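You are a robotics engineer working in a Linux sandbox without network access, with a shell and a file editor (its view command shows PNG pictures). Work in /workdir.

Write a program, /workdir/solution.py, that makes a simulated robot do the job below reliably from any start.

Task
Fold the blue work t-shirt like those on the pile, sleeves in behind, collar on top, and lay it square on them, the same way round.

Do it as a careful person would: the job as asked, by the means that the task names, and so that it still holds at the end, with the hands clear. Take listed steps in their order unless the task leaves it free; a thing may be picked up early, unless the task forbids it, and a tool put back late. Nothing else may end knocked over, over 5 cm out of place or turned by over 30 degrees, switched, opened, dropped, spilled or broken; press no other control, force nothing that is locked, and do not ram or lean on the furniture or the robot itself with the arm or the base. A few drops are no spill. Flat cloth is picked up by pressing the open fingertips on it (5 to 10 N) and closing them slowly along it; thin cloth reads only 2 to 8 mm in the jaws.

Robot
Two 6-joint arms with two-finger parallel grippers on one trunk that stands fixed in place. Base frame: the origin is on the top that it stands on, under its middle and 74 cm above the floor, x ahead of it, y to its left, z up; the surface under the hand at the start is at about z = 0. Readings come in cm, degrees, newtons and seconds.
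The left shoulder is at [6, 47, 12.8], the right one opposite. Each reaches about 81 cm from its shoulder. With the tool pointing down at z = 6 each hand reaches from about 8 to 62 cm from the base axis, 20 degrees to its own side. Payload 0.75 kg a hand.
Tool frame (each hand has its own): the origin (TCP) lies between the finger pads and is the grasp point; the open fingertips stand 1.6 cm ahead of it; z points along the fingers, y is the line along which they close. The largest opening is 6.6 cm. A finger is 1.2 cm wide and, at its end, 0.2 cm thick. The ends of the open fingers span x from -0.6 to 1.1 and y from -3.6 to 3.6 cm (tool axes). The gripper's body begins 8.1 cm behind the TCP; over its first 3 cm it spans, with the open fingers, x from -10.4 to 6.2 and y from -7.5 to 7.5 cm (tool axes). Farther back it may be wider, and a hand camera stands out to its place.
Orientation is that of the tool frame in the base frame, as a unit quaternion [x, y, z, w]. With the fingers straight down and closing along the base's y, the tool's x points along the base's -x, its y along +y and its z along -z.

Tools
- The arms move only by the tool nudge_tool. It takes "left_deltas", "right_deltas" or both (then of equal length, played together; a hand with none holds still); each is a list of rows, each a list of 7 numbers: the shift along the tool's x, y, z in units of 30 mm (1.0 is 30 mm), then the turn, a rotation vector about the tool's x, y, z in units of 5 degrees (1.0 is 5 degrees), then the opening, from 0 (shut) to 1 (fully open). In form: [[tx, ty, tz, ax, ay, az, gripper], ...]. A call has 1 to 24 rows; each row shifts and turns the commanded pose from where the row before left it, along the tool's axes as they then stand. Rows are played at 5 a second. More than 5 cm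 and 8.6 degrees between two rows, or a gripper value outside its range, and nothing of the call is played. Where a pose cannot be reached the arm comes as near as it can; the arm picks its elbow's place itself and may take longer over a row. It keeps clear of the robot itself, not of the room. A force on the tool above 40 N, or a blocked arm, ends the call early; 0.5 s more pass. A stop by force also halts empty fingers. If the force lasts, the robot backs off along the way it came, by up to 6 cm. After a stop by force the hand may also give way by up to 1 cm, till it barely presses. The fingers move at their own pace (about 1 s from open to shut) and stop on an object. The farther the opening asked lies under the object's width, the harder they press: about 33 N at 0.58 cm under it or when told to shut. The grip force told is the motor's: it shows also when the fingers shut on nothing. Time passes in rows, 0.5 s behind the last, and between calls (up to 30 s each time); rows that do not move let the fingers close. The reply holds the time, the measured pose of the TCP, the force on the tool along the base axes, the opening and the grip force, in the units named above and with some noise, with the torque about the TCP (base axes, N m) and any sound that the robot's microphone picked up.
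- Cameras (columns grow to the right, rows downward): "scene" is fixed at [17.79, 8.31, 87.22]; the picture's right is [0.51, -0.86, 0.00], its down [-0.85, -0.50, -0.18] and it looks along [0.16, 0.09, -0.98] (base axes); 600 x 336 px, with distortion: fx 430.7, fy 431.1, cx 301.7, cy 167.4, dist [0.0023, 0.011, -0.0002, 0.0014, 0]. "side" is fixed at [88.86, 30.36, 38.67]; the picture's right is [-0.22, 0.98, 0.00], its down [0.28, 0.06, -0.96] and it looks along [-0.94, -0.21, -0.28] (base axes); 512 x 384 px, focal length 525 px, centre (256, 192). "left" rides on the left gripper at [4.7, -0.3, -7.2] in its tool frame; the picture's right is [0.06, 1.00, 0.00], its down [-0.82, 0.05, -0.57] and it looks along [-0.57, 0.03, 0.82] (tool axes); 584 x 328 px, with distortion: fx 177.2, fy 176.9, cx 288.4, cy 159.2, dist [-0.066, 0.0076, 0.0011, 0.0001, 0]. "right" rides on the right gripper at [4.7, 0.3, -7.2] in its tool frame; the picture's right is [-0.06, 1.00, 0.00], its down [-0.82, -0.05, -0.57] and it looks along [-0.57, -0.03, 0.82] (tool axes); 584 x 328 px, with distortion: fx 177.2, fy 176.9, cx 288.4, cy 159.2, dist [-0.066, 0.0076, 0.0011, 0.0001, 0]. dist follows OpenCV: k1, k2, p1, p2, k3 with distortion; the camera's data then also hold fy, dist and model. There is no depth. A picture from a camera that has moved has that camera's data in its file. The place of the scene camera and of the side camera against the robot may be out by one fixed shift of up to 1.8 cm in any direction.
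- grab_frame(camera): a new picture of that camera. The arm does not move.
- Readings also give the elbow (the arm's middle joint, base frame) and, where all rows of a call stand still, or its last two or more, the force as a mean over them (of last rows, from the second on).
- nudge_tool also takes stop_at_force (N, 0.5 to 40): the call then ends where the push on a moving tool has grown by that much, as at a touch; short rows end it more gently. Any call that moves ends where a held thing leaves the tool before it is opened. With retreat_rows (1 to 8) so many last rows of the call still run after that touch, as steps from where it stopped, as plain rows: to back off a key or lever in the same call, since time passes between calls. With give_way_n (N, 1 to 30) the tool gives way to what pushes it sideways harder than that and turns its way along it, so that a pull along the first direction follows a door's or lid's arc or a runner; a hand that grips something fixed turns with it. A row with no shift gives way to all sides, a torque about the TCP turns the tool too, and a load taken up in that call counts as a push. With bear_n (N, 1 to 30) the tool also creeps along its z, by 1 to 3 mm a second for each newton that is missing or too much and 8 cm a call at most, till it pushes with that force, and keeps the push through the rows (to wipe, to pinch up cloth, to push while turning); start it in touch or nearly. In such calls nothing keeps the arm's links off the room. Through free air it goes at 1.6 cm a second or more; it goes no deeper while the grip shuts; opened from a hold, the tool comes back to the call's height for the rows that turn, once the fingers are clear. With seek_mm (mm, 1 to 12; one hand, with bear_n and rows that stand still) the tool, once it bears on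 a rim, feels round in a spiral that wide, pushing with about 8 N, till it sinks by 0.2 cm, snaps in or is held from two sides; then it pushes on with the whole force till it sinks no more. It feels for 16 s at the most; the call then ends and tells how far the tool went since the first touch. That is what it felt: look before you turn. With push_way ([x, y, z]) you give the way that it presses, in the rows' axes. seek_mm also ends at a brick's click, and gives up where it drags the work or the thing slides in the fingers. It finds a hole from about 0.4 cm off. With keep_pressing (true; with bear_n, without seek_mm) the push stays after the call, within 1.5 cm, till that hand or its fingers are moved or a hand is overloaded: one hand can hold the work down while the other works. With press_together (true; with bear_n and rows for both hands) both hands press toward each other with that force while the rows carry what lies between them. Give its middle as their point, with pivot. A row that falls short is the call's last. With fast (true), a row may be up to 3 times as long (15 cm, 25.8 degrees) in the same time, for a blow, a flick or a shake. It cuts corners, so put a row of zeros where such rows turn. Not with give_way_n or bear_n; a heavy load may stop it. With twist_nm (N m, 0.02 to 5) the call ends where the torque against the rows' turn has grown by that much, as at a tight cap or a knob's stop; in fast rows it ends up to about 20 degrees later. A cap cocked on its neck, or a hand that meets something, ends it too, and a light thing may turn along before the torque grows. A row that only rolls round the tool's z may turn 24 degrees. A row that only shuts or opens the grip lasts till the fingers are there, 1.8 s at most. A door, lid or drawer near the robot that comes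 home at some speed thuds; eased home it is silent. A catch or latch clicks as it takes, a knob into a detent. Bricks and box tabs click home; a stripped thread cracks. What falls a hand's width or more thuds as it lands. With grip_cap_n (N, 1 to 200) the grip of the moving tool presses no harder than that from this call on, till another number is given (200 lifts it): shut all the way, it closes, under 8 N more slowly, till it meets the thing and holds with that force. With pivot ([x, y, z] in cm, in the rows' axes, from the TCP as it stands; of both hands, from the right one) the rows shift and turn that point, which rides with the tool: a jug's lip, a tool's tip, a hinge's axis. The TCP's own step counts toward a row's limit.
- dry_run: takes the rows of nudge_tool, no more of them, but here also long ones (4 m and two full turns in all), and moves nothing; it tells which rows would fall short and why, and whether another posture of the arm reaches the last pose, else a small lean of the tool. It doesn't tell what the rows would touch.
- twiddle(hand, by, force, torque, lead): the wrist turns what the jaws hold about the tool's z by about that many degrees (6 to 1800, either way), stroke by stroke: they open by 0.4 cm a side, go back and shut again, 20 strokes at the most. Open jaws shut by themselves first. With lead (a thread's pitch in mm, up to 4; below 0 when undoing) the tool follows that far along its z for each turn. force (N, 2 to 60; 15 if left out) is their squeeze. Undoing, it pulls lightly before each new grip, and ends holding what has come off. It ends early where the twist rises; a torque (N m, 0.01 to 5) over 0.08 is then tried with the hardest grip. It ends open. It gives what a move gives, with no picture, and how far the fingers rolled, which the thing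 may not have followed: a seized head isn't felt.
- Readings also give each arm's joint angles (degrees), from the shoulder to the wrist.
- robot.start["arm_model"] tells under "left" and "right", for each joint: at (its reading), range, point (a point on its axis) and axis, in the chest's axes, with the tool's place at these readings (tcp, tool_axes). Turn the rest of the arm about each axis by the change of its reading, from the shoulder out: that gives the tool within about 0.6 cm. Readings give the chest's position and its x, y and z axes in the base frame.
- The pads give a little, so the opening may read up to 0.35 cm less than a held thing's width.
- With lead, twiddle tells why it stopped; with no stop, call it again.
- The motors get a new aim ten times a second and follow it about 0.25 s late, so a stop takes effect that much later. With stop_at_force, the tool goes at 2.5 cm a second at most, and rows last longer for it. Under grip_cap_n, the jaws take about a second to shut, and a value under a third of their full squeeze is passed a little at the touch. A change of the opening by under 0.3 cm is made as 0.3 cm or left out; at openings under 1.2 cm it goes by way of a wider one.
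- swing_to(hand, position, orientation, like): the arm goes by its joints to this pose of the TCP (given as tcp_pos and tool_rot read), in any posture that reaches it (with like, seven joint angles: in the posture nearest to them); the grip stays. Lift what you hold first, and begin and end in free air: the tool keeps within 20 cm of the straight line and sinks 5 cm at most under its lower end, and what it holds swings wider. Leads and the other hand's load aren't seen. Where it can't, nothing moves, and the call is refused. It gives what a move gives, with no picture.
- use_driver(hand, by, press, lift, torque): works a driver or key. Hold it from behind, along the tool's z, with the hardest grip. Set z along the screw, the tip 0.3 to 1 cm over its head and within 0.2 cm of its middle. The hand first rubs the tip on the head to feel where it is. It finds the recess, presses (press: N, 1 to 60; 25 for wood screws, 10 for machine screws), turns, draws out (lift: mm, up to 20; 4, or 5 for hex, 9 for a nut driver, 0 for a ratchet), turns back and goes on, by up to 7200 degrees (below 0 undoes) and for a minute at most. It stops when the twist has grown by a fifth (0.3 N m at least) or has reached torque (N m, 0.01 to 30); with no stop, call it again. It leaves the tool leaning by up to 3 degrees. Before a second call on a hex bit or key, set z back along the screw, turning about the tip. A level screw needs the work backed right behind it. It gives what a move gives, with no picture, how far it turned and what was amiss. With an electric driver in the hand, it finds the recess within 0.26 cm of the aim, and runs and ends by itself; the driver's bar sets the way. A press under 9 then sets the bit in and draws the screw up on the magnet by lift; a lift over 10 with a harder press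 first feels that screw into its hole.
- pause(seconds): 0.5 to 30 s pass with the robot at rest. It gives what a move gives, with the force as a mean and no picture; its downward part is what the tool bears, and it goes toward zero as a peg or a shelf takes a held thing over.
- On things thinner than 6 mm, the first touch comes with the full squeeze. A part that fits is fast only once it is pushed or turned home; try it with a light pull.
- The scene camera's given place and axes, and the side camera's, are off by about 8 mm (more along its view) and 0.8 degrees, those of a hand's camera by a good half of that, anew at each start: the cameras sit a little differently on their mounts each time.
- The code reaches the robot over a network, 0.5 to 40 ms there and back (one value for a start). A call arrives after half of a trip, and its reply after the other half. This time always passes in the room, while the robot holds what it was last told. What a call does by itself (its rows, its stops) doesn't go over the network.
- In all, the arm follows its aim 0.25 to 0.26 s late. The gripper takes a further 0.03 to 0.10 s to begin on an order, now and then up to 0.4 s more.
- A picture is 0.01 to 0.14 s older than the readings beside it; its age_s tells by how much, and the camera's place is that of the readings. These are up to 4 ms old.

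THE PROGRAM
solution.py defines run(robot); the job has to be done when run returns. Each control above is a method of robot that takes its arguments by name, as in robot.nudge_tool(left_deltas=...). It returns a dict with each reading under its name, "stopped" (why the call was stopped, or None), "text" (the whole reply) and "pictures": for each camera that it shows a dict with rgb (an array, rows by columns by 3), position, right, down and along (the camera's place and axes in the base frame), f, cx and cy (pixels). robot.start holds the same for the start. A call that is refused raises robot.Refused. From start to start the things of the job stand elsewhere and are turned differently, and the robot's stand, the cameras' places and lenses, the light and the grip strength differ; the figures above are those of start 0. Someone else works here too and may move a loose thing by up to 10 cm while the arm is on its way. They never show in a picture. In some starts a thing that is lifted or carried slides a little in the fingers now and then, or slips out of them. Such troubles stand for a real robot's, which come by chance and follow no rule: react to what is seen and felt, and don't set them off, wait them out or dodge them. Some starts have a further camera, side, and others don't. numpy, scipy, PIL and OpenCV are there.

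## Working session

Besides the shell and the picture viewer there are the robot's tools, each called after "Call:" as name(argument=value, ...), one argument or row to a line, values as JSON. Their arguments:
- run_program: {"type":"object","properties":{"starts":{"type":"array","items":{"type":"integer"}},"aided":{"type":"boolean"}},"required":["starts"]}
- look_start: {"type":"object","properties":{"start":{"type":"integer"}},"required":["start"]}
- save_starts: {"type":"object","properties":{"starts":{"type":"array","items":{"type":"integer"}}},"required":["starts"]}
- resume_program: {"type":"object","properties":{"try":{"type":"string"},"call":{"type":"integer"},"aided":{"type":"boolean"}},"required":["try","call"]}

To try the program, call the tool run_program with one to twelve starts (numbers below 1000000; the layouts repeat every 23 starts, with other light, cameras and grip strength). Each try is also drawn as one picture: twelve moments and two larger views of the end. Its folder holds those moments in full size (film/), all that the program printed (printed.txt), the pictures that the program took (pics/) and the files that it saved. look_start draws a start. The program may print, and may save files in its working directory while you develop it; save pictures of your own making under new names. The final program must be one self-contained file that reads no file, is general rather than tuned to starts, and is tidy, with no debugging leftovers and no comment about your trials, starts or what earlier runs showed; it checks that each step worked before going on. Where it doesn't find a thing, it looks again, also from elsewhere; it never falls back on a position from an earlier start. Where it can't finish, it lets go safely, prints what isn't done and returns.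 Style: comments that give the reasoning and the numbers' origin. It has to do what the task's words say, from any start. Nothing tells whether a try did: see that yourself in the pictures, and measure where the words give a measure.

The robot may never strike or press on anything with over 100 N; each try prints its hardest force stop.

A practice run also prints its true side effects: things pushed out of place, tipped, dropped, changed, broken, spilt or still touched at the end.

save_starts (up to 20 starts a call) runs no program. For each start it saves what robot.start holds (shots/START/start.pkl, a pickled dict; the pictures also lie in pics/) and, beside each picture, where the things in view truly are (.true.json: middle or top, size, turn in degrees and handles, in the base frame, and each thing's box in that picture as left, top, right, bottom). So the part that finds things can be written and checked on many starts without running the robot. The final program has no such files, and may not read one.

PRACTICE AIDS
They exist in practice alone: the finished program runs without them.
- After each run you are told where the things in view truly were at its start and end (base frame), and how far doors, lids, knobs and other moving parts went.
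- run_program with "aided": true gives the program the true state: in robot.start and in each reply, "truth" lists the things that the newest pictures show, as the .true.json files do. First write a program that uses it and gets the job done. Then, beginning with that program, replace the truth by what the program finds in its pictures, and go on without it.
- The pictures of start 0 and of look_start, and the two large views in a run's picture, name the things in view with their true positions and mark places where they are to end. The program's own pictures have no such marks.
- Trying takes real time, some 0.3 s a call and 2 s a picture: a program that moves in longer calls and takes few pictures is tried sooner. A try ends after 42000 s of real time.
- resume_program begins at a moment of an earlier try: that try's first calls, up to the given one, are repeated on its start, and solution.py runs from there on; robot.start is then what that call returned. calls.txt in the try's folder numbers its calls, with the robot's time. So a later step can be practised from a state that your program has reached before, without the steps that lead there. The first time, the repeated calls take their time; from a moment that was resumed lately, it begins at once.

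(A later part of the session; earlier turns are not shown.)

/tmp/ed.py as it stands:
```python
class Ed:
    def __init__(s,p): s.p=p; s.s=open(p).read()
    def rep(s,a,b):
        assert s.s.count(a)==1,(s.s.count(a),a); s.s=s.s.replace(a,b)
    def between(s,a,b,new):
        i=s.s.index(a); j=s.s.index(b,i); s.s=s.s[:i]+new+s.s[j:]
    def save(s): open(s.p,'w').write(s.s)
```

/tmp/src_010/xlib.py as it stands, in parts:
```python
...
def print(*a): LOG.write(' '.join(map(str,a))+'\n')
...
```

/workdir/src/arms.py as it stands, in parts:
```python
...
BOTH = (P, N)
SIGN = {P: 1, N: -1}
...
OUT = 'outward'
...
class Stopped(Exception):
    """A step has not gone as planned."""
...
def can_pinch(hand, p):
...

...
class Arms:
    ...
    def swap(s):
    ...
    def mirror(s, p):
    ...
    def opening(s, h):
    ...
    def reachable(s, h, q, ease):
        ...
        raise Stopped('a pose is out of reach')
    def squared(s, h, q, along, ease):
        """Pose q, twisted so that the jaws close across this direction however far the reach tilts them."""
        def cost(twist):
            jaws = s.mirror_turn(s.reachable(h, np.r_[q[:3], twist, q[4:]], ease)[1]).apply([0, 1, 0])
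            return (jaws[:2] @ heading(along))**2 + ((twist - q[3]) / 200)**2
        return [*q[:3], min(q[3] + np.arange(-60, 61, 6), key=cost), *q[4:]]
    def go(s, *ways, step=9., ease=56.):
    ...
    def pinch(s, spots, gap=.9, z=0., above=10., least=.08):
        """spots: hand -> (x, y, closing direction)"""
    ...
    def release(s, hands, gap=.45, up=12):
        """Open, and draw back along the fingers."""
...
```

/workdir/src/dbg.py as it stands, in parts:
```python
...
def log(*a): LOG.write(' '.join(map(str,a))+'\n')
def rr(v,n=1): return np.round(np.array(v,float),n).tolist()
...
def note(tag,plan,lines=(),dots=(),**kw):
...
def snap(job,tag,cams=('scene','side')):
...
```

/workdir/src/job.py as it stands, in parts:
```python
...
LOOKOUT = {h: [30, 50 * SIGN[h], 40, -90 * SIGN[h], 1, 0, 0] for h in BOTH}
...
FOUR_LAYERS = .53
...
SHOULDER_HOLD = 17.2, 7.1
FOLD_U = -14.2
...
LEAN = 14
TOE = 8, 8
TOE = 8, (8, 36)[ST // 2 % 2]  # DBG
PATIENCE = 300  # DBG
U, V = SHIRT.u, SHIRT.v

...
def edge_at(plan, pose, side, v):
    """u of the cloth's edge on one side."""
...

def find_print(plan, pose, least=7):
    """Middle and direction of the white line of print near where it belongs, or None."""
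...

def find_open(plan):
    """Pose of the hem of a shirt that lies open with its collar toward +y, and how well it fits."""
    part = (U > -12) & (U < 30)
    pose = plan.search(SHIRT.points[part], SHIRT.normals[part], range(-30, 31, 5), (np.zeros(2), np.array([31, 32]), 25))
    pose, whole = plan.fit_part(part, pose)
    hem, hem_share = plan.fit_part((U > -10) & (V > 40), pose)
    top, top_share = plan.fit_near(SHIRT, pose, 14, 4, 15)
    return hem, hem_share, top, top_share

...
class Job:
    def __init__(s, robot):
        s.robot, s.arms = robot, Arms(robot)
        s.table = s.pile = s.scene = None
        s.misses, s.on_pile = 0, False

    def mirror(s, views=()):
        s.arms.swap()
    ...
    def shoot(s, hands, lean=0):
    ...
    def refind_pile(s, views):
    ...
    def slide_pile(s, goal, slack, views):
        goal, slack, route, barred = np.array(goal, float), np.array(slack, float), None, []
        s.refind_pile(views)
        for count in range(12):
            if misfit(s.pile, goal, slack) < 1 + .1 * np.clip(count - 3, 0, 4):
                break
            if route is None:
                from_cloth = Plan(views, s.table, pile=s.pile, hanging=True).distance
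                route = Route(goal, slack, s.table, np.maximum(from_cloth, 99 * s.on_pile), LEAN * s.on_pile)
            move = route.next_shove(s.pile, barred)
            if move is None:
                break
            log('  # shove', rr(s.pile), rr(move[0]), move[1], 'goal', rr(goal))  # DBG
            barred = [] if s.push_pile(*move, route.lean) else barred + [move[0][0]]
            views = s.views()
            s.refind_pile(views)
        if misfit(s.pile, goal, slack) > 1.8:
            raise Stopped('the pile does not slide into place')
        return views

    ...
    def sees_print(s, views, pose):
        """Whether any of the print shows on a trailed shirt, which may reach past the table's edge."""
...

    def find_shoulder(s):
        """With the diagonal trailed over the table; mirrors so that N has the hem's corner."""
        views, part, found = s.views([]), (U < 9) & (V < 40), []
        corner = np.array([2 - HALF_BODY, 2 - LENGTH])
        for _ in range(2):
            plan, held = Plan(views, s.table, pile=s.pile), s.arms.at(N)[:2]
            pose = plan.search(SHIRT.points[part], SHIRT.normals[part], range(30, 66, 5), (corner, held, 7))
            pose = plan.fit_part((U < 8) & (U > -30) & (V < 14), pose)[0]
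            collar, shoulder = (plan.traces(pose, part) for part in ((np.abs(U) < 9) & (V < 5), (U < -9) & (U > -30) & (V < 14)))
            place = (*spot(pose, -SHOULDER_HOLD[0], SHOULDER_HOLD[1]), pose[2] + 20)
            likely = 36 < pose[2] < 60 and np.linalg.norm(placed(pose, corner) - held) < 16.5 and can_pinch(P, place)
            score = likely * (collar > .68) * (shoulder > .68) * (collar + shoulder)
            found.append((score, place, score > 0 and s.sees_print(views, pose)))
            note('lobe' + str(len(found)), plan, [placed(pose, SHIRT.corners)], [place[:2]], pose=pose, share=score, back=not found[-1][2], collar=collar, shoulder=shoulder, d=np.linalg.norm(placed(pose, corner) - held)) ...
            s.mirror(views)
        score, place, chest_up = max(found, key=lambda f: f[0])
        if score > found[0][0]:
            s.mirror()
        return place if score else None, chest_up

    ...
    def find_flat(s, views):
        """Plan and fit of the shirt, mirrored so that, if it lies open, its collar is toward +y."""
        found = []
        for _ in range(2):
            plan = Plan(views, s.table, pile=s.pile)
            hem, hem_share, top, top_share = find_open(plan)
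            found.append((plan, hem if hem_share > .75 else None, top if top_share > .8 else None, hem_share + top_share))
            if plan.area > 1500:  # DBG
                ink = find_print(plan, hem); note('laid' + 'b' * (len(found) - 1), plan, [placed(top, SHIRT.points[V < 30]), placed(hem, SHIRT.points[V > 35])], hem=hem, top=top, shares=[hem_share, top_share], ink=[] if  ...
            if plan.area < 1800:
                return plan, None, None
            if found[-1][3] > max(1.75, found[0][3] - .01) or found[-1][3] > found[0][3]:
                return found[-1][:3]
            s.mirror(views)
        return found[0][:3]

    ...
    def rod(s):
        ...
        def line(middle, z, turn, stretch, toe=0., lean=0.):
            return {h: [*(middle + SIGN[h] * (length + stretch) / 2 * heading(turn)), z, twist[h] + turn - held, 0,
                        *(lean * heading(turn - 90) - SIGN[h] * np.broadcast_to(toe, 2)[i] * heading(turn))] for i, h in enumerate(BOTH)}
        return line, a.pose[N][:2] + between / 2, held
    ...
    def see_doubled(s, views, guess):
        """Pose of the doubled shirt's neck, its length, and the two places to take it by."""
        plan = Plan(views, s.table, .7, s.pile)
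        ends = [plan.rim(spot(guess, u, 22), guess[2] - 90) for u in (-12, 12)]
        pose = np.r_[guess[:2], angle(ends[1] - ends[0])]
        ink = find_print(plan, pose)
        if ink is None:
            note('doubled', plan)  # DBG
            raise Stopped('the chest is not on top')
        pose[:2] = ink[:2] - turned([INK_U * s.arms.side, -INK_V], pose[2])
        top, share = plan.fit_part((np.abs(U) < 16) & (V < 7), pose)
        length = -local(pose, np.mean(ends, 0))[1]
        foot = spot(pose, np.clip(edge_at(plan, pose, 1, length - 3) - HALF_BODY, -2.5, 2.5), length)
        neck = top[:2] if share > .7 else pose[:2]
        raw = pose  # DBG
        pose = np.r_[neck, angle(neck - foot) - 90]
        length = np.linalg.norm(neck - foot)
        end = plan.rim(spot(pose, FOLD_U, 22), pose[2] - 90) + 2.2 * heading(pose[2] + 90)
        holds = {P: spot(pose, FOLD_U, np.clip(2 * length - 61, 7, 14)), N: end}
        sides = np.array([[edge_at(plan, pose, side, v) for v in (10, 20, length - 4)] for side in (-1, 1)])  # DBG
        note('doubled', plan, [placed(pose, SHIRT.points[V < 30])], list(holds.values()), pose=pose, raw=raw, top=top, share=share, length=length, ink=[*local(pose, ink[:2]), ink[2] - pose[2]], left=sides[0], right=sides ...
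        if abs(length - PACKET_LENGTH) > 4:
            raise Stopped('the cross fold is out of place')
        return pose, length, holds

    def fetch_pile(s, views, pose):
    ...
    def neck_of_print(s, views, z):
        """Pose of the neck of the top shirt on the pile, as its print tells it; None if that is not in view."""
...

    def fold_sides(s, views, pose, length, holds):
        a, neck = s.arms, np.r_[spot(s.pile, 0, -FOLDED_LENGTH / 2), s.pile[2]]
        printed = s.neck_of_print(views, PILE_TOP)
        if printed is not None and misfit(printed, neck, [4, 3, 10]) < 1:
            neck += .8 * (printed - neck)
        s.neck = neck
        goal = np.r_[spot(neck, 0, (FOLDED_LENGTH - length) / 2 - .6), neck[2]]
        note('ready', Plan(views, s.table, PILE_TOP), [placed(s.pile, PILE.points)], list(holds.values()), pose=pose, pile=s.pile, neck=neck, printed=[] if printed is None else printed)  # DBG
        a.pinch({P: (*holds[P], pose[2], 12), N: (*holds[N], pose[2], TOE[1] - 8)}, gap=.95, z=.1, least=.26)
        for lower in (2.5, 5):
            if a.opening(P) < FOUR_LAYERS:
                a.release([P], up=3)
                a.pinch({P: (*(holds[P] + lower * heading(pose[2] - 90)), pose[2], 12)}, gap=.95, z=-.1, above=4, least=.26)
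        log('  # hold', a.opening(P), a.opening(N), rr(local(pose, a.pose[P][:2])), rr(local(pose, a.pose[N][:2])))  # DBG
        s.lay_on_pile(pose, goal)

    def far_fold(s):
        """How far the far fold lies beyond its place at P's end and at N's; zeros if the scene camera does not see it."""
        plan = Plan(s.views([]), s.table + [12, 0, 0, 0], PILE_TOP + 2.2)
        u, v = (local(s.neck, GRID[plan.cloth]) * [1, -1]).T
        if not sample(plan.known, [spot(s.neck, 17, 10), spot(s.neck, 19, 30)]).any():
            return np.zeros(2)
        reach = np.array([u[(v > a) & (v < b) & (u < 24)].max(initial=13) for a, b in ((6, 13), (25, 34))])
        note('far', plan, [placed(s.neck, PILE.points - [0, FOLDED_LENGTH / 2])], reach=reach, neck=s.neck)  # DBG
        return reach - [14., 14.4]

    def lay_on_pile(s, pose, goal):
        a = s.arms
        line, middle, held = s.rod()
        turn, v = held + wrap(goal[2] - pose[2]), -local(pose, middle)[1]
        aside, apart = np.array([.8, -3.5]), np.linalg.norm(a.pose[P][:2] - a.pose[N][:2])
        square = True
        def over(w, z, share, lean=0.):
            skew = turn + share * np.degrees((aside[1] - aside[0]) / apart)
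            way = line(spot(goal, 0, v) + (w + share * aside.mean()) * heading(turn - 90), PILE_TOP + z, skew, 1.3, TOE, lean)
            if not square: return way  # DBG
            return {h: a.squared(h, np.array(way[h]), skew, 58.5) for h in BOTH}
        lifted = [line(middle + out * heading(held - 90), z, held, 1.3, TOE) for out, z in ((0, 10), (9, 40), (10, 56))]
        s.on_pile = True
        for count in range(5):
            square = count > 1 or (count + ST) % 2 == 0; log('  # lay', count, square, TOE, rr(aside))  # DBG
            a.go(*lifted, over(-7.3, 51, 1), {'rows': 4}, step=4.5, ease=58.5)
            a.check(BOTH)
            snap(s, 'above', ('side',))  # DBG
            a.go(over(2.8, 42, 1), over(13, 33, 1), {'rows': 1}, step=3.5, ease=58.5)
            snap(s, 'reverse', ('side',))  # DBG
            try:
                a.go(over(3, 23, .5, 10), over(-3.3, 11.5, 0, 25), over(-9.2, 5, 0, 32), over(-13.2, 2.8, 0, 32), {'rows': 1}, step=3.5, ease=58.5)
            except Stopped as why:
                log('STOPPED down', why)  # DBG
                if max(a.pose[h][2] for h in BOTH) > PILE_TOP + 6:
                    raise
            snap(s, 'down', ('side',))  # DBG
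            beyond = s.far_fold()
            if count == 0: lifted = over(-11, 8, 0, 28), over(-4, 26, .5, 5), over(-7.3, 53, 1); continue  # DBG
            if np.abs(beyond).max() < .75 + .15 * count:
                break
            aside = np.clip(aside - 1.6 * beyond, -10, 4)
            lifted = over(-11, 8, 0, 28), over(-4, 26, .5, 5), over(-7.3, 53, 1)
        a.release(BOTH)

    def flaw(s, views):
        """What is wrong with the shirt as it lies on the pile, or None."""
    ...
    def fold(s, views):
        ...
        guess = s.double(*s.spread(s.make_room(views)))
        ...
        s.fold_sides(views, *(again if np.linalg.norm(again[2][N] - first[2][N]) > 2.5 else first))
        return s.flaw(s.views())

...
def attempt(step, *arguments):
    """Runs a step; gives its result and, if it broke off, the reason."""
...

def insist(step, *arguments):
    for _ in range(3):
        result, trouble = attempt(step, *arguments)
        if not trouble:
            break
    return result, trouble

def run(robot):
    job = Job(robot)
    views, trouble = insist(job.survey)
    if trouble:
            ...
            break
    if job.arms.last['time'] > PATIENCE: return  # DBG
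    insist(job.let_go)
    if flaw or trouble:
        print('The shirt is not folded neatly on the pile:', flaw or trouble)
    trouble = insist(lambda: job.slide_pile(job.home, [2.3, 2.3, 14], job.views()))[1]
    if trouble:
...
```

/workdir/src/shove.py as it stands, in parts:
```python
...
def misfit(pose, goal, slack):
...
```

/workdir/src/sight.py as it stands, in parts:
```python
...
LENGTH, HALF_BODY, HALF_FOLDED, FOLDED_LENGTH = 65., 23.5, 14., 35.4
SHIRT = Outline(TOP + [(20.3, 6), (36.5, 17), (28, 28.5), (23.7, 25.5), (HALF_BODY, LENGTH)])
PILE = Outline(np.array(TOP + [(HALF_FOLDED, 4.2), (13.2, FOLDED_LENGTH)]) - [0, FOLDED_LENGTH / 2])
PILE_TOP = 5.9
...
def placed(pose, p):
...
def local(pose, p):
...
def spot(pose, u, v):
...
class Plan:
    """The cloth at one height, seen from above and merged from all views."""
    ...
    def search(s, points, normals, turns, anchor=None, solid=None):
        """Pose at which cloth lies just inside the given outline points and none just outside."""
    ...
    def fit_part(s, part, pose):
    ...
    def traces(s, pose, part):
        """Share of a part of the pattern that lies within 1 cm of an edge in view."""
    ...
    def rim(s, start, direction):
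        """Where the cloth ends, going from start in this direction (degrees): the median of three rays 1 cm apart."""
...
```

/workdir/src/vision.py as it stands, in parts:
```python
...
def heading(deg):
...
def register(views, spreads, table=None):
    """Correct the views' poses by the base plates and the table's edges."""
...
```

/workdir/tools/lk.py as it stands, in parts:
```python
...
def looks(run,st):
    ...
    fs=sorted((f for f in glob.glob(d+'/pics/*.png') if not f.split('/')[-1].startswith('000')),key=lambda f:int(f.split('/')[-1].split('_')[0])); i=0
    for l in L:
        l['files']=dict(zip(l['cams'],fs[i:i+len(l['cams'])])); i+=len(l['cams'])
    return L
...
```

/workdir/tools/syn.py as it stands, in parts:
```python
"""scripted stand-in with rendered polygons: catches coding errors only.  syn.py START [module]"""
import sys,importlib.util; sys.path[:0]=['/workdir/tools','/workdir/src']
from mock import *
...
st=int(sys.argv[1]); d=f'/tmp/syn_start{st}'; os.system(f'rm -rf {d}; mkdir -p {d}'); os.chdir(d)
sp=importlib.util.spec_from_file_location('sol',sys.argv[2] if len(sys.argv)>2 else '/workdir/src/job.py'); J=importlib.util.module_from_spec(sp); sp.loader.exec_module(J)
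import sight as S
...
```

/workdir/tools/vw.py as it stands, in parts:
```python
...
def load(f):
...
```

```bash
cd /workdir; cat > /tmp/e1.py <<'E'
import sys; sys.path.insert(0,'/workdir/tools')
from ed import Ed
e=Ed('/workdir/src/job.py')
e.rep("""TOE = 8, 8
TOE = 8, (8, 36)[ST // 2 % 2]  # DBG
PATIENCE = 300  # DBG
""","TOE = 8\n")
e.rep("def find_open(plan):",'''def free_shoulder(plan, held):
    """Score and pose of the best fit of a trailed diagonal with its hem's corner at `held`, and the place to take its free shoulder."""
    part, corner, found = (U < 9) & (V < 40), np.array([2 - HALF_BODY, 2 - LENGTH]), []
    for turns in range(30, 51, 5), range(55, 66, 5):
        pose = plan.search(SHIRT.points[part], SHIRT.normals[part], turns, (corner, held, 15))
        pose = plan.fit_part((U < 8) & (U > -30) & (V < 14), pose)[0]
        collar, shoulder, cuff = (plan.traces(pose, piece) for piece in
                                  ((np.abs(U) < 9) & (V < 5), (U < -9) & (U > -30) & (V < 14), (U < -29) & (V > 12) & (V < 27)))
        place = (*spot(pose, -SHOULDER_HOLD[0], SHOULDER_HOLD[1]), pose[2] + 20)
        score = collar + shoulder + cuff - .02 * max(np.linalg.norm(placed(pose, corner) - held) - 8, 0)
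        likely = 33 < pose[2] < 67 and min(collar, shoulder) > .55 and score > 2 and can_pinch(P, place)
        found.append((likely * score, pose, place))
    return max(found, key=lambda f: f[0])

def find_open(plan):''')
e.between("        views, part, found = s.views([]), (U < 9)","        score, place, chest_up = max(found",'''        views, found = s.views([]), []
        for _ in range(2):
            plan = Plan(views, s.table, pile=s.pile)
            score, pose, place = free_shoulder(plan, s.arms.at(N)[:2])
            found.append((score, place, score > 0 and s.sees_print(views, pose)))
            note('lobe' + str(len(found)), plan, [placed(pose, SHIRT.corners)], [place[:2]], pose=pose, share=score, back=not found[-1][2])  # DBG
            s.mirror(views)
''')
e.rep("top if top_share > .8 else None","top if top_share > .75 else None")
e.rep("""        return {h: [*(middle + SIGN[h] * (length + stretch) / 2 * heading(turn)), z, twist[h] + turn - held, 0,
                        *(lean * heading(turn - 90) - SIGN[h] * np.broadcast_to(toe, 2)[i] * heading(turn))] for i, h in enumerate(BOTH)}""",
"""        return {h: [*(middle + SIGN[h] * (length + stretch) / 2 * heading(turn)), z, twist[h] + turn - held, 0,
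                        *(lean * heading(turn - 90) - SIGN[h] * toe * heading(turn))] for h in BOTH}""")
e.between("        length = -local(pose, np.mean(ends, 0))[1]","        sides = np.array([[edge_at",'''        raw = pose.copy()  # DBG
        if share > .7:
            pose[:2] = top[:2]
        length = -local(pose, np.mean(ends, 0))[1]
        shift = np.clip(edge_at(plan, pose, 1, length - 3) - HALF_BODY, -4, 4)
        pose[2] += np.degrees((shift - np.clip(shift, -1.4, 2.5)) / length)
        end = plan.rim(spot(pose, FOLD_U, 22), pose[2] - 90) + 2.2 * heading(pose[2] + 90)
        holds = {P: spot(pose, FOLD_U, np.clip(2 * length - 61 - .4 * shift, 7, 13)), N: end}
''')
e.rep("length=length, ink=","length=length, shift=shift, ink=")
e.between("    def fold_sides(s, views","    def far_fold",'''    def take_doubled(s, guess):
        """Fetches the pile and takes the doubled shirt; gives the pose of its neck as it lies and as it is to lie."""
        a = s.arms
        if any(a.pose[h][4] < 1 for h in BOTH):
            a.release(BOTH)
        views = s.views()
        first = s.see_doubled(views, guess)
        views = s.fetch_pile(views, first[0])
        again = s.see_doubled(views, first[0])
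        pose, length, holds = again if np.linalg.norm(again[2][N] - first[2][N]) > 2.5 else first
        s.neck, printed = np.r_[spot(s.pile, 0, -FOLDED_LENGTH / 2), s.pile[2]], s.neck_of_print(views, PILE_TOP)
        if printed is not None and misfit(printed, s.neck, [4, 3, 10]) < 1:
            s.neck += .8 * (printed - s.neck)
        note('ready', Plan(views, s.table, PILE_TOP), [placed(s.pile, PILE.points)], list(holds.values()), pose=pose, pile=s.pile, neck=s.neck, printed=[] if printed is None else printed)  # DBG
        hands = BOTH
        for count in range(4):
            spots = {h: (*(holds[h] + count * (1.1, -.3)[h == N] * heading(pose[2] - 90)), pose[2], 12 * (h == P)) for h in hands}
            a.pinch(spots, gap=.95, z=.1 - .1 * count, above=4 if count else 10, least=.26)
            log('  # hold', a.opening(P), a.opening(N), rr(local(pose, a.pose[P][:2])), rr(local(pose, a.pose[N][:2])))  # DBG
            hands = [h for h in BOTH if a.opening(h) < FOUR_LAYERS]
            if not hands or count == 3:
                return pose, np.r_[spot(s.neck, 0, (FOLDED_LENGTH - length) / 2 - .6), s.neck[2]]
            a.release(hands, gap=.95, up=3)

''')
e.between("        square = True\n","        lifted = [line",'''        def over(w, z, share, lean=0.):
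            skew = turn + share * np.degrees((aside[1] - aside[0]) / apart)
            return line(spot(goal, 0, v) + (w + share * aside.mean()) * heading(turn - 90), PILE_TOP + z, skew, 1.3, TOE, lean)
''')
e.rep("            square = count > 1 or (count + ST) % 2 == 0; log('  # lay', count, square, TOE, rr(aside))  # DBG\n","            log('  # lay', count, rr(aside))  # DBG\n")
e.rep("            if count == 0: lifted = over(-11, 8, 0, 28), over(-4, 26, .5, 5), over(-7.3, 53, 1); continue  # DBG\n","")
e.between("        views = s.views()\n        first = s.see_doubled(views, guess)\n        views = s.fetch_pile(views, first[0])\n        again = s.see_doubled(views, first[0])\n        s.fold_sides","        return s.flaw(s.views())","        s.lay_on_pile(*insist(s.take_doubled, guess))\n")
e.between("def insist(step","def run(robot)",'''def insist(step, *arguments):
    """Runs a step, up to three times if it breaks off."""
    for _ in range(3):
        result, trouble = attempt(step, *arguments)
        if not trouble:
            return result
    raise Stopped(trouble)

''')
e.rep("insist(job.survey)","attempt(insist, job.survey)")
e.rep("    insist(job.let_go)","    attempt(insist, job.let_go)")
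e.rep("insist(lambda: job.slide_pile","attempt(insist, lambda: job.slide_pile")
e.save()
e=Ed('/workdir/src/arms.py'); e.between("    def squared(","    def go(",""); e.save()
E
python3 /tmp/e1.py; cat > src/xp.py <<'E'
from job import *
import job as J, pickle
def setup(robot, run='025'):
    L = [l for l in pickle.load(open(f'/workdir/keep/{run}_start{ST}/looks.pkl', 'rb')) if l['tag'] == 'ready'][0]
    job = Job(robot); a = job.arms
    if L['side'] < 0: a.swap()
    for h in BOTH: a.pose[h], a.rot[h] = a.reachable(h, np.array(LOOKOUT[h], float), 56)
    views = job.shoot(BOTH); job.table = L['table']
    register(views, np.array([SCENE_SPREAD] + [HAND_SPREAD] * 2), job.table)
    job.scene, job.pile, job.home = copy.copy(views[0]), L['pile'], L['pile']
    job.fetch_pile = lambda views, pose: (job.refind_pile(views), views)[1]
    return job
def pat(job, u, v, z, gap=0., hand=P):
    a = job.arms; p = spot(job.neck, u, v)
    def at(h): return {hand: [*p, PILE_TOP + h, OUT, gap, 0, 0]}
    a.go(at(16), at(8), {**at(z), 'step': 2}, {'rows': 3}, ease=58.5)
    snap(job, 'press', ('side',))
    a.go(at(10), ease=58.5)
def run(robot):
    job = setup(robot)
    job.lay_on_pile(*job.take_doubled(np.array([38., -4, -22])))
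    log(job.flaw(job.views()))
    pat(job, 11.5, 32, 2.2, .6)
    log(job.flaw(job.views()))
E
cat > solution.py <<'E'
import sys; sys.path.insert(0,'/workdir/src')
from xp import *
E
cat tools/syn.py | head -50; timeout 500 python3 tools/syn.py 17 | tail -5
```

```text
"""scripted stand-in with rendered polygons: catches coding errors only.  syn.py START [module]"""
import sys,importlib.util; sys.path[:0]=['/workdir/tools','/workdir/src']
from mock import *
import cv2
st=int(sys.argv[1]); d=f'/tmp/syn_start{st}'; os.system(f'rm -rf {d}; mkdir -p {d}'); os.chdir(d)
sp=importlib.util.spec_from_file_location('sol',sys.argv[2] if len(sys.argv)>2 else '/workdir/src/job.py'); J=importlib.util.module_from_spec(sp); sp.loader.exec_module(J)
import sight as S
J.PATIENCE=2000
class W: pile=None; shirt=None; ink=None; z=.4; job=None
def inside(poly,p):
    m=S.filled(poly).astype(np.uint8); q=S.cell(p).astype(np.float32)[...,::-1].copy(); return cv2.remap(m,q,None,cv2.INTER_NEAREST)>0
def bar(pose,v): return S.placed(pose,np.array([[-8,-v-.9],[7,-v-.9],[7,-v+.9],[-8,-v+.9]]))
class M(Mock):
    def grab_frame(s,camera):
        if camera=='side': raise s.Refused('no')
        p=dict(s.start['pictures'][camera])
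        if camera!='scene':
            R0=Rot.from_quat(s.start[camera+'_tool_rot']); R=Rot.from_quat(s.s[camera+'_tool_rot'])*R0.inv()
            p['position']=R.apply(np.array(p['position'])-s.start[camera+'_tcp_pos'])+s.s[camera+'_tcp_pos']
            for k in('right','down','along'): p[k]=R.apply(np.array(p[k]))
        h,w=p['rgb'].shape[:2]; K=np.array([[p['f'],0,p['cx']],[0,p.get('fy',p['f']),p['cy']],[0,0,1.]])
        xy=cv2.undistortPoints(np.mgrid[:h,:w][::-1].transpose(1,2,0).reshape(-1,1,2).astype(float),K,np.array(p.get('dist',[0]*5),float)).reshape(h,w,2)
        r=np.dstack([xy,np.ones((h,w))])@np.array([p['right'],p['down'],p['along']]); o=np.array(p['position'])
        at=lambda z:o[:2]+r[...,:2]*((o[2]-z)/np.maximum(-r[...,2:],.02))
        im=np.zeros((h,w,3),np.uint8); im[:]=(110,75,60); g=at(0)
        im[(g[...,0]<W.far)&(g[...,0]>-15)&(abs(g[...,1])<80)]=(190,188,182)
        for c in S.PLATES: im[inside(c+11.04*S.heading(np.arange(22.5,360,45)),g)]=(35,35,35)
        for z in (.6,2.4,4.2,5.6): im[inside(S.placed(W.pile,S.PILE.corners),at(z))]=(55,68,100)
        nk=np.r_[S.spot(W.pile,0,-17.7),W.pile[2]]
        im[inside(bar(nk,18.4),at(5.9))]=(200,200,200); im[inside(bar(nk,22),at(5.9))]=(190,150,60)
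        if W.shirt is not None: im[inside(W.shirt,at(W.z))]=(55,68,100)
        if W.ink is not None: im[inside(W.ink,at(W.z))]=(200,200,200)
        p['rgb']=im; s.s['time']+=.1
        return {'pictures':{camera:p}}
r=M(st); t=[t for t in r.truth if t['name'].startswith('folded')][0]; W.pile=np.r_[t['centre'][:2],t['yaw']]; W.far=59.3 if W.pile[1]>0 else 73
def put(poly,ink=None,z=.4):
    m=[1,W.job.arms.side if W.job else 1]; W.shirt=None if poly is None else poly*m; W.ink=None if ink is None else ink*m; W.z=z
heap=lambda c:np.array(c)+S.heading(np.arange(0,360,45))*np.array([13,7]*4)[:,None]
put(heap([36,-15*np.sign(W.pile[1])]))
count={}
def hook(name,before=None,after=None):
    f=getattr(J.Job,name)
    def g(s,*a,**k):
        W.job=s; n=count[name]=count.get(name,0)+1; print(name,n,round(r.s['time']),end='; ',flush=True)
        if before: before(s,n)
        out=f(s,*a,**k)
        if after: after(s,n)
        return out
    setattr(J.Job,name,g)
def pushed(s,n): W.pile=s.pile.copy() if s.arms.side>0 else S.mirrored(s.pile)
push_pile 1 4; push_pile 2 12; take_corner 1 21; take_tail 1 26; find_shoulder 1 47; free_tip 1 51; take_tail 2 60; find_shoulder 2 80; free_tip 2 84; take_tail 3 86; take_tail 4 104; find_shoulder 3 123; hang_by_side 1 127; change_sides 1 136; lay 1 141; hang_by_side 2 152; change_sides 2 161; hang_by_side 3 170; lay 2 178; double 1 188; push_pile 3 210; push_pile 4 220; push_pile 5 230; lay_on_pile 1 294; far_fold 1 306; far_fold 2 316; far_fold 3 327; far_fold 4 337; far_fold 5 347; flaw 1 351; recover 1 351; take_off_pile 1 353; put_down 1 357; push_pile 6 367; push_pile 7 375; push_pile 8 386; take_corner 2 399; take_tail 5 405; find_shoulder 4 425; hang_by_side 4 428; lay 3 437; double 2 447; push_pile 9 466; push_pile 10 475; push_pile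 11 486; push_pile 12 495; lay_on_pile 2 556; far_fold 6 569; far_fold 7 579; far_fold 8 589; far_fold 9 600; far_fold 10 610; flaw 2 614; recover 2 614; take_off_pile 2 616; put_down 2 620; push_pile 13 630; push_pile 14 638; push_pile 15 648; take_corner 3 660; take_tail 6 666; find_shoulder 5 686; hang_by_side 5 690; lay 4 698; double 3 708; push_pile 16 727; push_pile 17 739; push_pile 18 748; lay_on_pile 3 811; far_fold 11 824; far_fold 12 834; far_fold 13 844; far_fold 14 855; far_fold 15 865; flaw 3 869; recover 3 869; take_off_pile 3 871; put_down 3 875; push_pile 19 885; push_pile 20 893; push_pile 21 903; take_corner 4 916; take_tail 7 921; find_shoulder 6 941; hang_by_side 6 945; lay 5 954; double 4 964; push_pile 22 983; push_pile 23 992; push_pile 24 1003; lay_on_pile 4 1066; far_fold 16 1078; far_fold 17 1089; far_fold 18 1099; far_fold 19 1110; far_fold 20 1120; flaw 4 1124; recover 4 1124; take_off_pile 4 1126; put_down 4 1130; push_pile 25 1140; push_pile 26 1147; push_pile 27 1158; take_corner 5 1170; take_tail 8 1176; find_shoulder 7 1196; hang_by_side 7 1200; lay 6 1208; double 5 1218; push_pile 28 1237; push_pile 29 1247; push_pile 30 1257; lay_on_pile 5 1320; far_fold 21 1333; far_fold 22 1343; far_fold 23 1353; far_fold 24 1364; far_fold 25 1374; flaw 5 1378; recover 5 1378; take_off_pile 5 1380; put_down 5 1384; push_pile 31 1394; push_pile 32 1402; push_pile 33 1412; take_corner 6 1425; take_tail 9 1430; find_shoulder 8 1450; hang_by_side 8 1454; lay 7 1463; double 6 1473; push_pile 34 1492; push_pile 35 1501; push_pile 36 1512; lay_on_pile 6 1575; far_fold 26 1588; far_fold 27 1598; far_fold 28 1608; far_fold 29 1618; far_fold 30 1629; flaw 6 1633; recover 6 1633; take_off_pile 6 1634; put_down 6 1638; push_pile 37 1649; push_pile 38 1657; push_pile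 39 1667; take_corner 7 1679; take_tail 10 1685; find_shoulder 9 1705; hang_by_side 9 1709; lay 8 1718; double 7 1727; push_pile 40 1746; push_pile 41 1756; push_pile 42 1766; lay_on_pile 7 1830; far_fold 31 1842; far_fold 32 1852; far_fold 33 1862; far_fold 34 1873; far_fold 35 1883; flaw 7 1887; recover 7 1887; take_off_pile 7 1889; put_down 7 1893; push_pile 43 1903; push_pile 44 1912; push_pile 45 1919; take_corner 8 1932; take_tail 11 1937; find_shoulder 10 1957; hang_by_side 10 1961; lay 9 1970; double 8 1980; push_pile 46 1999; push_pile 47 2011; push_pile 48 2019; lay_on_pile 8 2083; far_fold 36 2095; far_fold 37 2105; far_fold 38 2116; far_fold 39 2126; far_fold 40 2136; flaw 8 2140; 
END 2140.2 [36.13339538 25.91169731 -0.04854026] [31.7, 23.7, 4.9] 98.0
```

Call:
resume_program(
  try="025_start86",
  call=88,
  aided=true,
)

```text
start 86: the program ran to its end; ended at 212 s after 38 calls; force stops 0; side effects: tee pile was pushed out of place; picture: runs/026_start86/film.png
truly, at the start (base frame, cm): blue work t-shirt middle [39.8, -12.8, 4.4], its own corners (two of the hem, then the upper outer ends) [[37.9, -19.5, 0.1], [46.6, -0.4, 0.8], [47.6, -10.6, 0.1], [45.0, -13.5, 0.1]], the middle of its top edge [49.4, -9.6, 0.1], 14% lying open; folded blue t-shirt middle [31.7, 23.7, 4.9], turned 98.0 degrees; folded blue t-shirt middle [30.9, 22.5, 2.9], turned 99.0 degrees; folded blue t-shirt middle [31.3, 22.9, 0.9], turned 96.0 degrees
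truly, at the end (base frame, cm): blue work t-shirt middle [36.5, 22.4, 7.0], its own corners (two of the hem, then the upper outer ends) [[30.6, 39.3, 6.9], [43.8, 33.9, 6.0], [32.8, 23.2, 6.0], [24.9, 29.9, 8.1]], the middle of its top edge [38.1, 40.3, 6.1], 30% lying open; folded blue t-shirt middle [37.4, 25.8, 4.9], turned 1.0 degrees; folded blue t-shirt middle [36.6, 27.6, 2.9], turned 5.0 degrees
```

```bash
cd /workdir; cp -r runs/026_start86 keep/; grep -v -E "truth|slabs" runs/026_start86/log.txt | cut -c1-250; python3 tools/ear.py 026; python3 tools/vs.py 026 far,done 4 10 14 62 0 50 86; cp out/a.png out/b.png; python3 tools/lk.py 026 above,down,end,press side 4 500 0.3,0.1,1,1 86; python3 -c "
import cv2,numpy as np
a,b=cv2.imread('out/a.png'),cv2.imread('out/b.png'); w=max(a.shape[1],b.shape[1]); cv2.imwrite('out/a.png',np.vstack([np.pad(x,((0,0),(0,w-x.shape[1]),(0,0))) for x in (b,a)]))"
```

```text
  # ink 26.375 7
  # 1 doubled {'pose': [36.93, -3.46, -21.28], 'raw': [38.14, -3.95, -21.28], 'top': [36.93, -3.46, -21.13], 'share': 1.0, 'length': 35.07, 'shift': 0.1, 'ink': [0.81, -18.42, -0.82], 'left': [-23.0, -22.7, -21.6], 'right': [52.0, 30.9, 23.8]} area 1
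  # pile [37.2, 26.2, 2.3] wanted [37.3, 25.6, 2.5] 1
  # ink 26.375 7
  # 1 doubled {'pose': [36.95, -3.46, -21.76], 'raw': [38.28, -4.0, -21.76], 'top': [36.95, -3.46, -21.17], 'share': 1.0, 'length': 35.0, 'shift': 0.3, 'ink': [0.93, -18.4, -0.35], 'left': [-22.9, -22.6, -21.5], 'right': [51.8, 31.0, 24.0]} area 1589
  # ink 26.4375 7
  # 1 ready {'pose': [36.93, -3.46, -21.28], 'pile': [37.2, 26.19, 2.32], 'neck': [36.66, 43.51, 1.57], 'printed': [36.7, 43.42, 1.39]} area 2513 dots [[20.4, -6.8], [11.9, -28.5]]
t=170.8 w=1004 n=20 P[20.4, -6.8, 1.2, -111.3] t12 e[0.2, -0.6, 1.3] F[2.0, -8.0, 12.0] o0.66 N[11.9, -28.5, 1.5, 68.7] t0 e[-0.1, -0.3, 0.6] F[1.0, 3.0, 2.0] o0.43
  # hold 0.66 0.43 [-14.2, -9.1] [-14.2, -32.4]
t=172.3 w=1026 n=5 N[11.9, -28.5, 4.5, 68.7] t0 e[0.0, -0.5, 0.0] F[-1.0, -0.0, -7.0] o6.2
t=176.9 w=1090 n=13 N[12.0, -28.2, 1.4, 68.7] t0 e[0.2, 0.3, 0.6] F[2.0, 3.0, 10.0] o0.66
  # hold 0.66 0.66 [-14.2, -9.1] [-14.2, -32.1]
  # lay 0 [0.8, -3.5]
t=182.5 w=1160 n=27 P[30.5, 35.1, 56.9, -99.1] t47 e[0.5, 0.6, -0.4] F[6.0, -2.0, 14.0] o0.59 N[26.6, 11.1, 56.9, 80.9] t95 e[-0.3, 0.2, 0.0] F[-7.0, -17.0, -18.0] o0.63
t=183.6 w=1177 n=27 P[30.5, 35.1, 56.9, -99.1] t47 e[0.5, 0.6, -0.4] F[5.0, -2.0, 14.0] o0.59 N[26.6, 11.1, 56.9, 80.9] t95 e[-0.3, 0.2, 0.1] F[-6.0, -17.0, -17.0] o0.63
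  # 2 above
t=186.0 w=1208 n=9 P[50.8, 35.7, 38.9, -99.1] t24 e[-0.3, 0.2, 0.0] F[-0.0, -1.0, 4.0] o0.59 N[46.9, 11.7, 38.9, 80.9] t81 e[-0.2, 0.1, 0.2] F[-6.0, -8.0, -3.0] o0.59
  # 3 reverse
t=189.6 w=1261 n=15 P[23.7, 35.1, 8.7, -88.4] t33 e[0.3, -0.5, 0.4] F[7.0, -6.0, 3.0] o0.56 N[24.3, 10.8, 8.7, 91.6] t33 e[0.7, -0.1, -0.3] F[5.0, 26.0, 4.0] o0.63
  # 4 down
  # 5 far {'reach': [13.15, 15.51], 'neck': [36.66, 43.51, 1.57]} area 849 dots []
  # lay 1 [2.2, -5.3]
t=194.3 w=1320 n=19 P[31.9, 34.7, 56.9, -106.9] t49 e[0.4, 0.8, -0.0] F[1.0, -1.0, 4.0] o0.53 N[24.8, 11.5, 56.9, 73.1] t94 e[-0.0, 0.6, -0.9] F[-2.0, -4.0, -10.0] o0.53
  # 6 above
t=196.7 w=1349 n=9 P[52.2, 35.3, 38.9, -106.9] t26 e[0.0, -0.1, -0.3] F[-13.0, 1.0, -13.0] o0.53 N[45.1, 12.0, 38.9, 73.1] t78 e[-0.2, -0.2, 0.2] F[-7.0, -9.0, -3.0] o0.53
  # 7 reverse
t=200.3 w=1400 n=15 P[23.7, 35.1, 8.7, -88.4] t33 e[-0.2, -0.4, 0.3] F[9.0, -8.0, 3.0] o0.56 N[24.3, 10.8, 8.7, 91.6] t33 e[0.3, -0.1, -0.2] F[5.0, 26.0, 2.0] o0.53
  # 8 down
  # 9 far {'reach': [13.82, 13.66], 'neck': [36.66, 43.51, 1.57]} area 890 dots []
t=202.5 w=1432 n=7 P[21.6, 35.6, 20.1, -88.4] t33 e[0.0, 0.2, -0.5] F[-1.0, -1.0, -5.0] o2.94 N[22.3, 10.3, 20.1, 91.6] t34 e[-0.2, -0.1, -0.7] F[-1.0, -13.0, -6.0] o2.94
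t=204.3 w=1435 n=5 P[30.0, 50.0, 40.0, -90.0] t4 e[-0.0, 0.1, -0.8] F[-5.0, -1.0, -8.0] o6.6 N[30.0, -50.0, 40.0, 90.0] t4 e[-0.6, -0.1, 0.6] F[-7.0, -0.0, -10.0] o6.6
  # ink 18.3125 7
  # 10 done {'pile': [37.2, 26.19, 2.32], 'off': [-0.01, -1.49, -5.21], 'beyond': [-0.92, 0.39, -4.72, 1.75]} area 848 dots []
  # 11 end
None
t=208.5 w=1457 n=13 P[49.0, 11.8, 8.1, -39.3] t0 e[0.0, -0.3, 0.4] F[2.0, -2.0, 7.0] o3.93
  # 12 press
t=209.3 w=1469 n=1 P[49.0, 11.8, 15.9, -39.3] t3 e[-0.0, -0.1, -1.7] F[4.0, -3.0, -4.0] o3.96
t=210.8 w=1473 n=4 P[30.0, 50.0, 40.0, -90.0] t4 e[0.7, 0.3, -1.1] F[1.0, 0.0, -4.0] o6.6 N[30.0, -50.0, 40.0, 90.0] t4 e[-0.6, -0.2, 0.8] F[-4.0, 2.0, -8.0] o6.6
  # ink 18.6875 7
  # 13 done {'pile': [37.2, 26.19, 2.32], 'off': [0.02, -1.55, -5.75], 'beyond': [-0.88, 0.37, -4.38, 1.49]} area 852 dots []
  # 14 end
None
026_86 A 0.66 0.66 [-14.2, -9.1] [-14.2, -32.1] L 35.0 R [31. 24.] | top 11.1 neck [0.9, 14.6] c [[-15.0,14.0],[14.2,11.6],[-13.9,-17.0],[12.9,-19.9]]
026_86 A 0.66 0.66 [-14.2, -9.1] [-14.2, -32.1] L 35.0 R [31. 24.] | top 10.1 neck [1.0, 14.5] c [[-14.9,14.0],[14.3,11.6],[-13.9,-17.0],[13.3,-19.7]]
4
7
```

View /workdir/out/a.png

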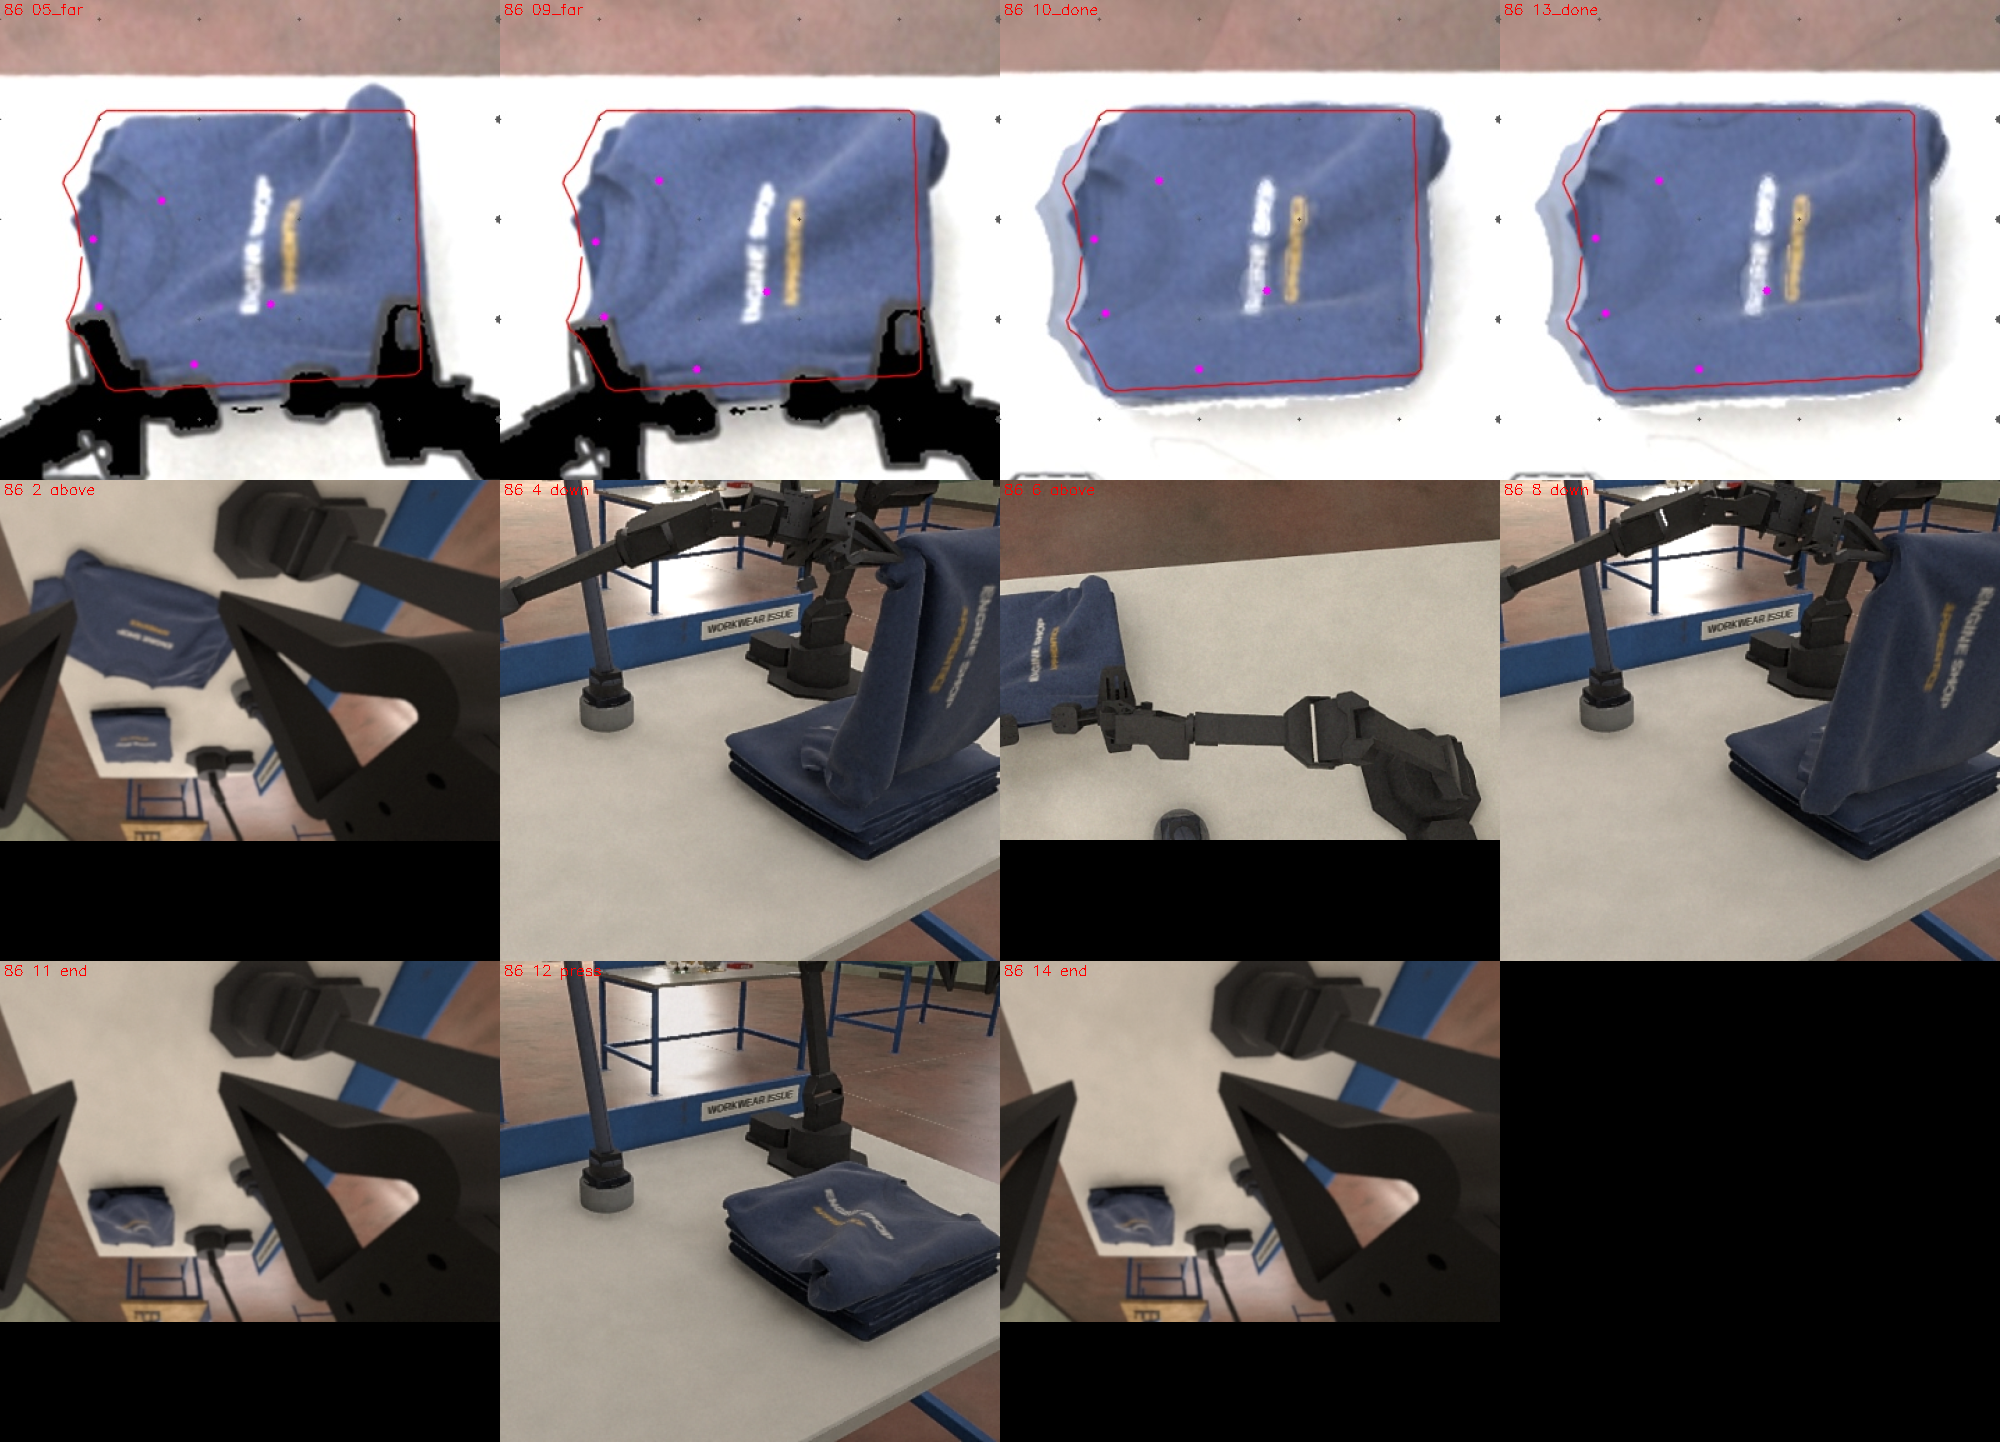

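```bash
cd /workdir; cat > /tmp/e2.py <<'E'
import sys; sys.path.insert(0,'/workdir/tools')
from ed import Ed
e=Ed('/workdir/src/job.py')
e.rep("""            return line(spot(goal, 0, v) + (w + share * aside.mean()) * heading(turn - 90), PILE_TOP + z, skew, 1.3, TOE, lean)
""","""            way = line(spot(goal, 0, v) + (w + share * aside.mean()) * heading(turn - 90) + share * along * heading(turn), PILE_TOP + z, skew, 1.3, TOE, lean)
            for h in BOTH:
                way[h][2] += SIGN[h] * share * dip / 2
            return way
""")
e.rep("        for count in range(5):\n            log('  # lay', count, rr(aside))  # DBG\n","        dip = along = 0\n        for count in range(len(s.script) or 5):\n            if s.script: aside, dip, along = np.array(s.script[count][:2]), *s.script[count][2:]  # DBG\n            log('  # lay', count, rr(aside), dip, along)  # DBG\n")
e.rep("if np.abs(beyond).max() < .75 + .15 * count:","if np.abs(beyond).max() < .75 + .15 * count and not s.script:")
e.rep("        s.misses, s.on_pile = 0, False\n","        s.misses, s.on_pile = 0, False\n        s.script = []  # DBG\n")
e.rep("reach=reach, neck=s.neck)  # DBG","reach=reach, slant=(lambda i: 99 if i is None else i[2] - s.neck[2])(find_print(plan, s.neck)), edge=[v[(u > a) & (u < b)].max() for a, b in ((-8, -3), (-3, 5), (5, 16))])  # DBG")
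e.save()
e=Ed('/workdir/src/xp.py')
e.rep("    job.lay_on_pile(","    job.script = [(.8,-3.5,2.5,0), (.8,-3.5,5,0), (.8,-3.5,0,2.5), (0,-1.5,5,0), (.8,-3.5,3.5,0)]\n    job.lay_on_pile(")
e.rep("pat(job, 11.5, 32, 2.2, .6)","pat(job, 11.5, 32.5, 1.6, .6)")
e.save()
e=Ed('/workdir/tools/lk.py')
e.rep("    for l in L:\n","    i=len(fs)-sum(len(l['cams']) for l in L)\n    for l in L:\n"); e.save()
E
python3 /tmp/e2.py; ls runs/026_start86/pics | head -4; ls runs/026_start86/pics | wc -l; python3 -c "
import pickle; print(sum(len(l['cams']) for l in pickle.load(open('runs/026_start86/looks.pkl','rb'))))"
cat > tools/both.sh <<'E'
#!/bin/bash
# both.sh run start : log, plans and side views of one resumed try
cd /workdir; cp -r runs/$1_start$2 keep/; grep -E "STOPPED|clipped|# (lay|hold)| far | done " runs/$1_start$2/log.txt | cut -c1-200; python3 tools/ear.py $1; python3 tools/vs.py $1 far,done ${3:-4} 10 14 62 0 50 $2; cp out/a.png out/b.png; python3 tools/lk.py $1 ${4:-above,end} side ${3:-4} 500 ${5:-0.3,0.1,1,0.9} $2; python3 -c "
import cv2,numpy as np
a,b=cv2.imread('out/a.png'),cv2.imread('out/b.png'); w=max(a.shape[1],b.shape[1]); cv2.imwrite('out/a.png',np.vstack([np.pad(x,((0,0),(0,w-x.shape[1]),(0,0))) for x in (b,a)]))"
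E
chmod +x tools/both.sh; python3 -c "
import sys,os; os.chdir('/tmp'); sys.path.insert(0,'/workdir/src'); import xp"
```

```text
108_right.json
108_right.png
109_scene.json
109_scene.png
48
23
```

Call:
resume_program(
  try="025_start86",
  call=88,
  aided=true,
)

```text
start 86: the program ran to its end; ended at 245 s after 59 calls; force stops 0; side effects: tee pile was pushed out of place; picture: runs/027_start86/film.png
truly, at the start (base frame, cm): blue work t-shirt middle [39.8, -12.8, 4.4], its own corners (two of the hem, then the upper outer ends) [[37.9, -19.5, 0.1], [46.6, -0.4, 0.8], [47.6, -10.6, 0.1], [45.0, -13.5, 0.1]], the middle of its top edge [49.4, -9.6, 0.1], 14% lying open; folded blue t-shirt middle [31.7, 23.7, 4.9], turned 98.0 degrees; folded blue t-shirt middle [30.9, 22.5, 2.9], turned 99.0 degrees; folded blue t-shirt middle [31.3, 22.9, 0.9], turned 96.0 degrees
truly, at the end (base frame, cm): blue work t-shirt middle [37.4, 24.2, 7.1], its own corners (two of the hem, then the upper outer ends) [[31.2, 39.4, 7.1], [44.4, 38.8, 6.0], [33.6, 29.0, 6.0], [25.5, 29.9, 8.0]], the middle of its top edge [37.0, 41.8, 6.1], 30% lying open; folded blue t-shirt middle [37.4, 25.7, 4.9], turned 1.0 degrees; folded blue t-shirt middle [36.6, 27.6, 2.9], turned 5.0 degrees
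```

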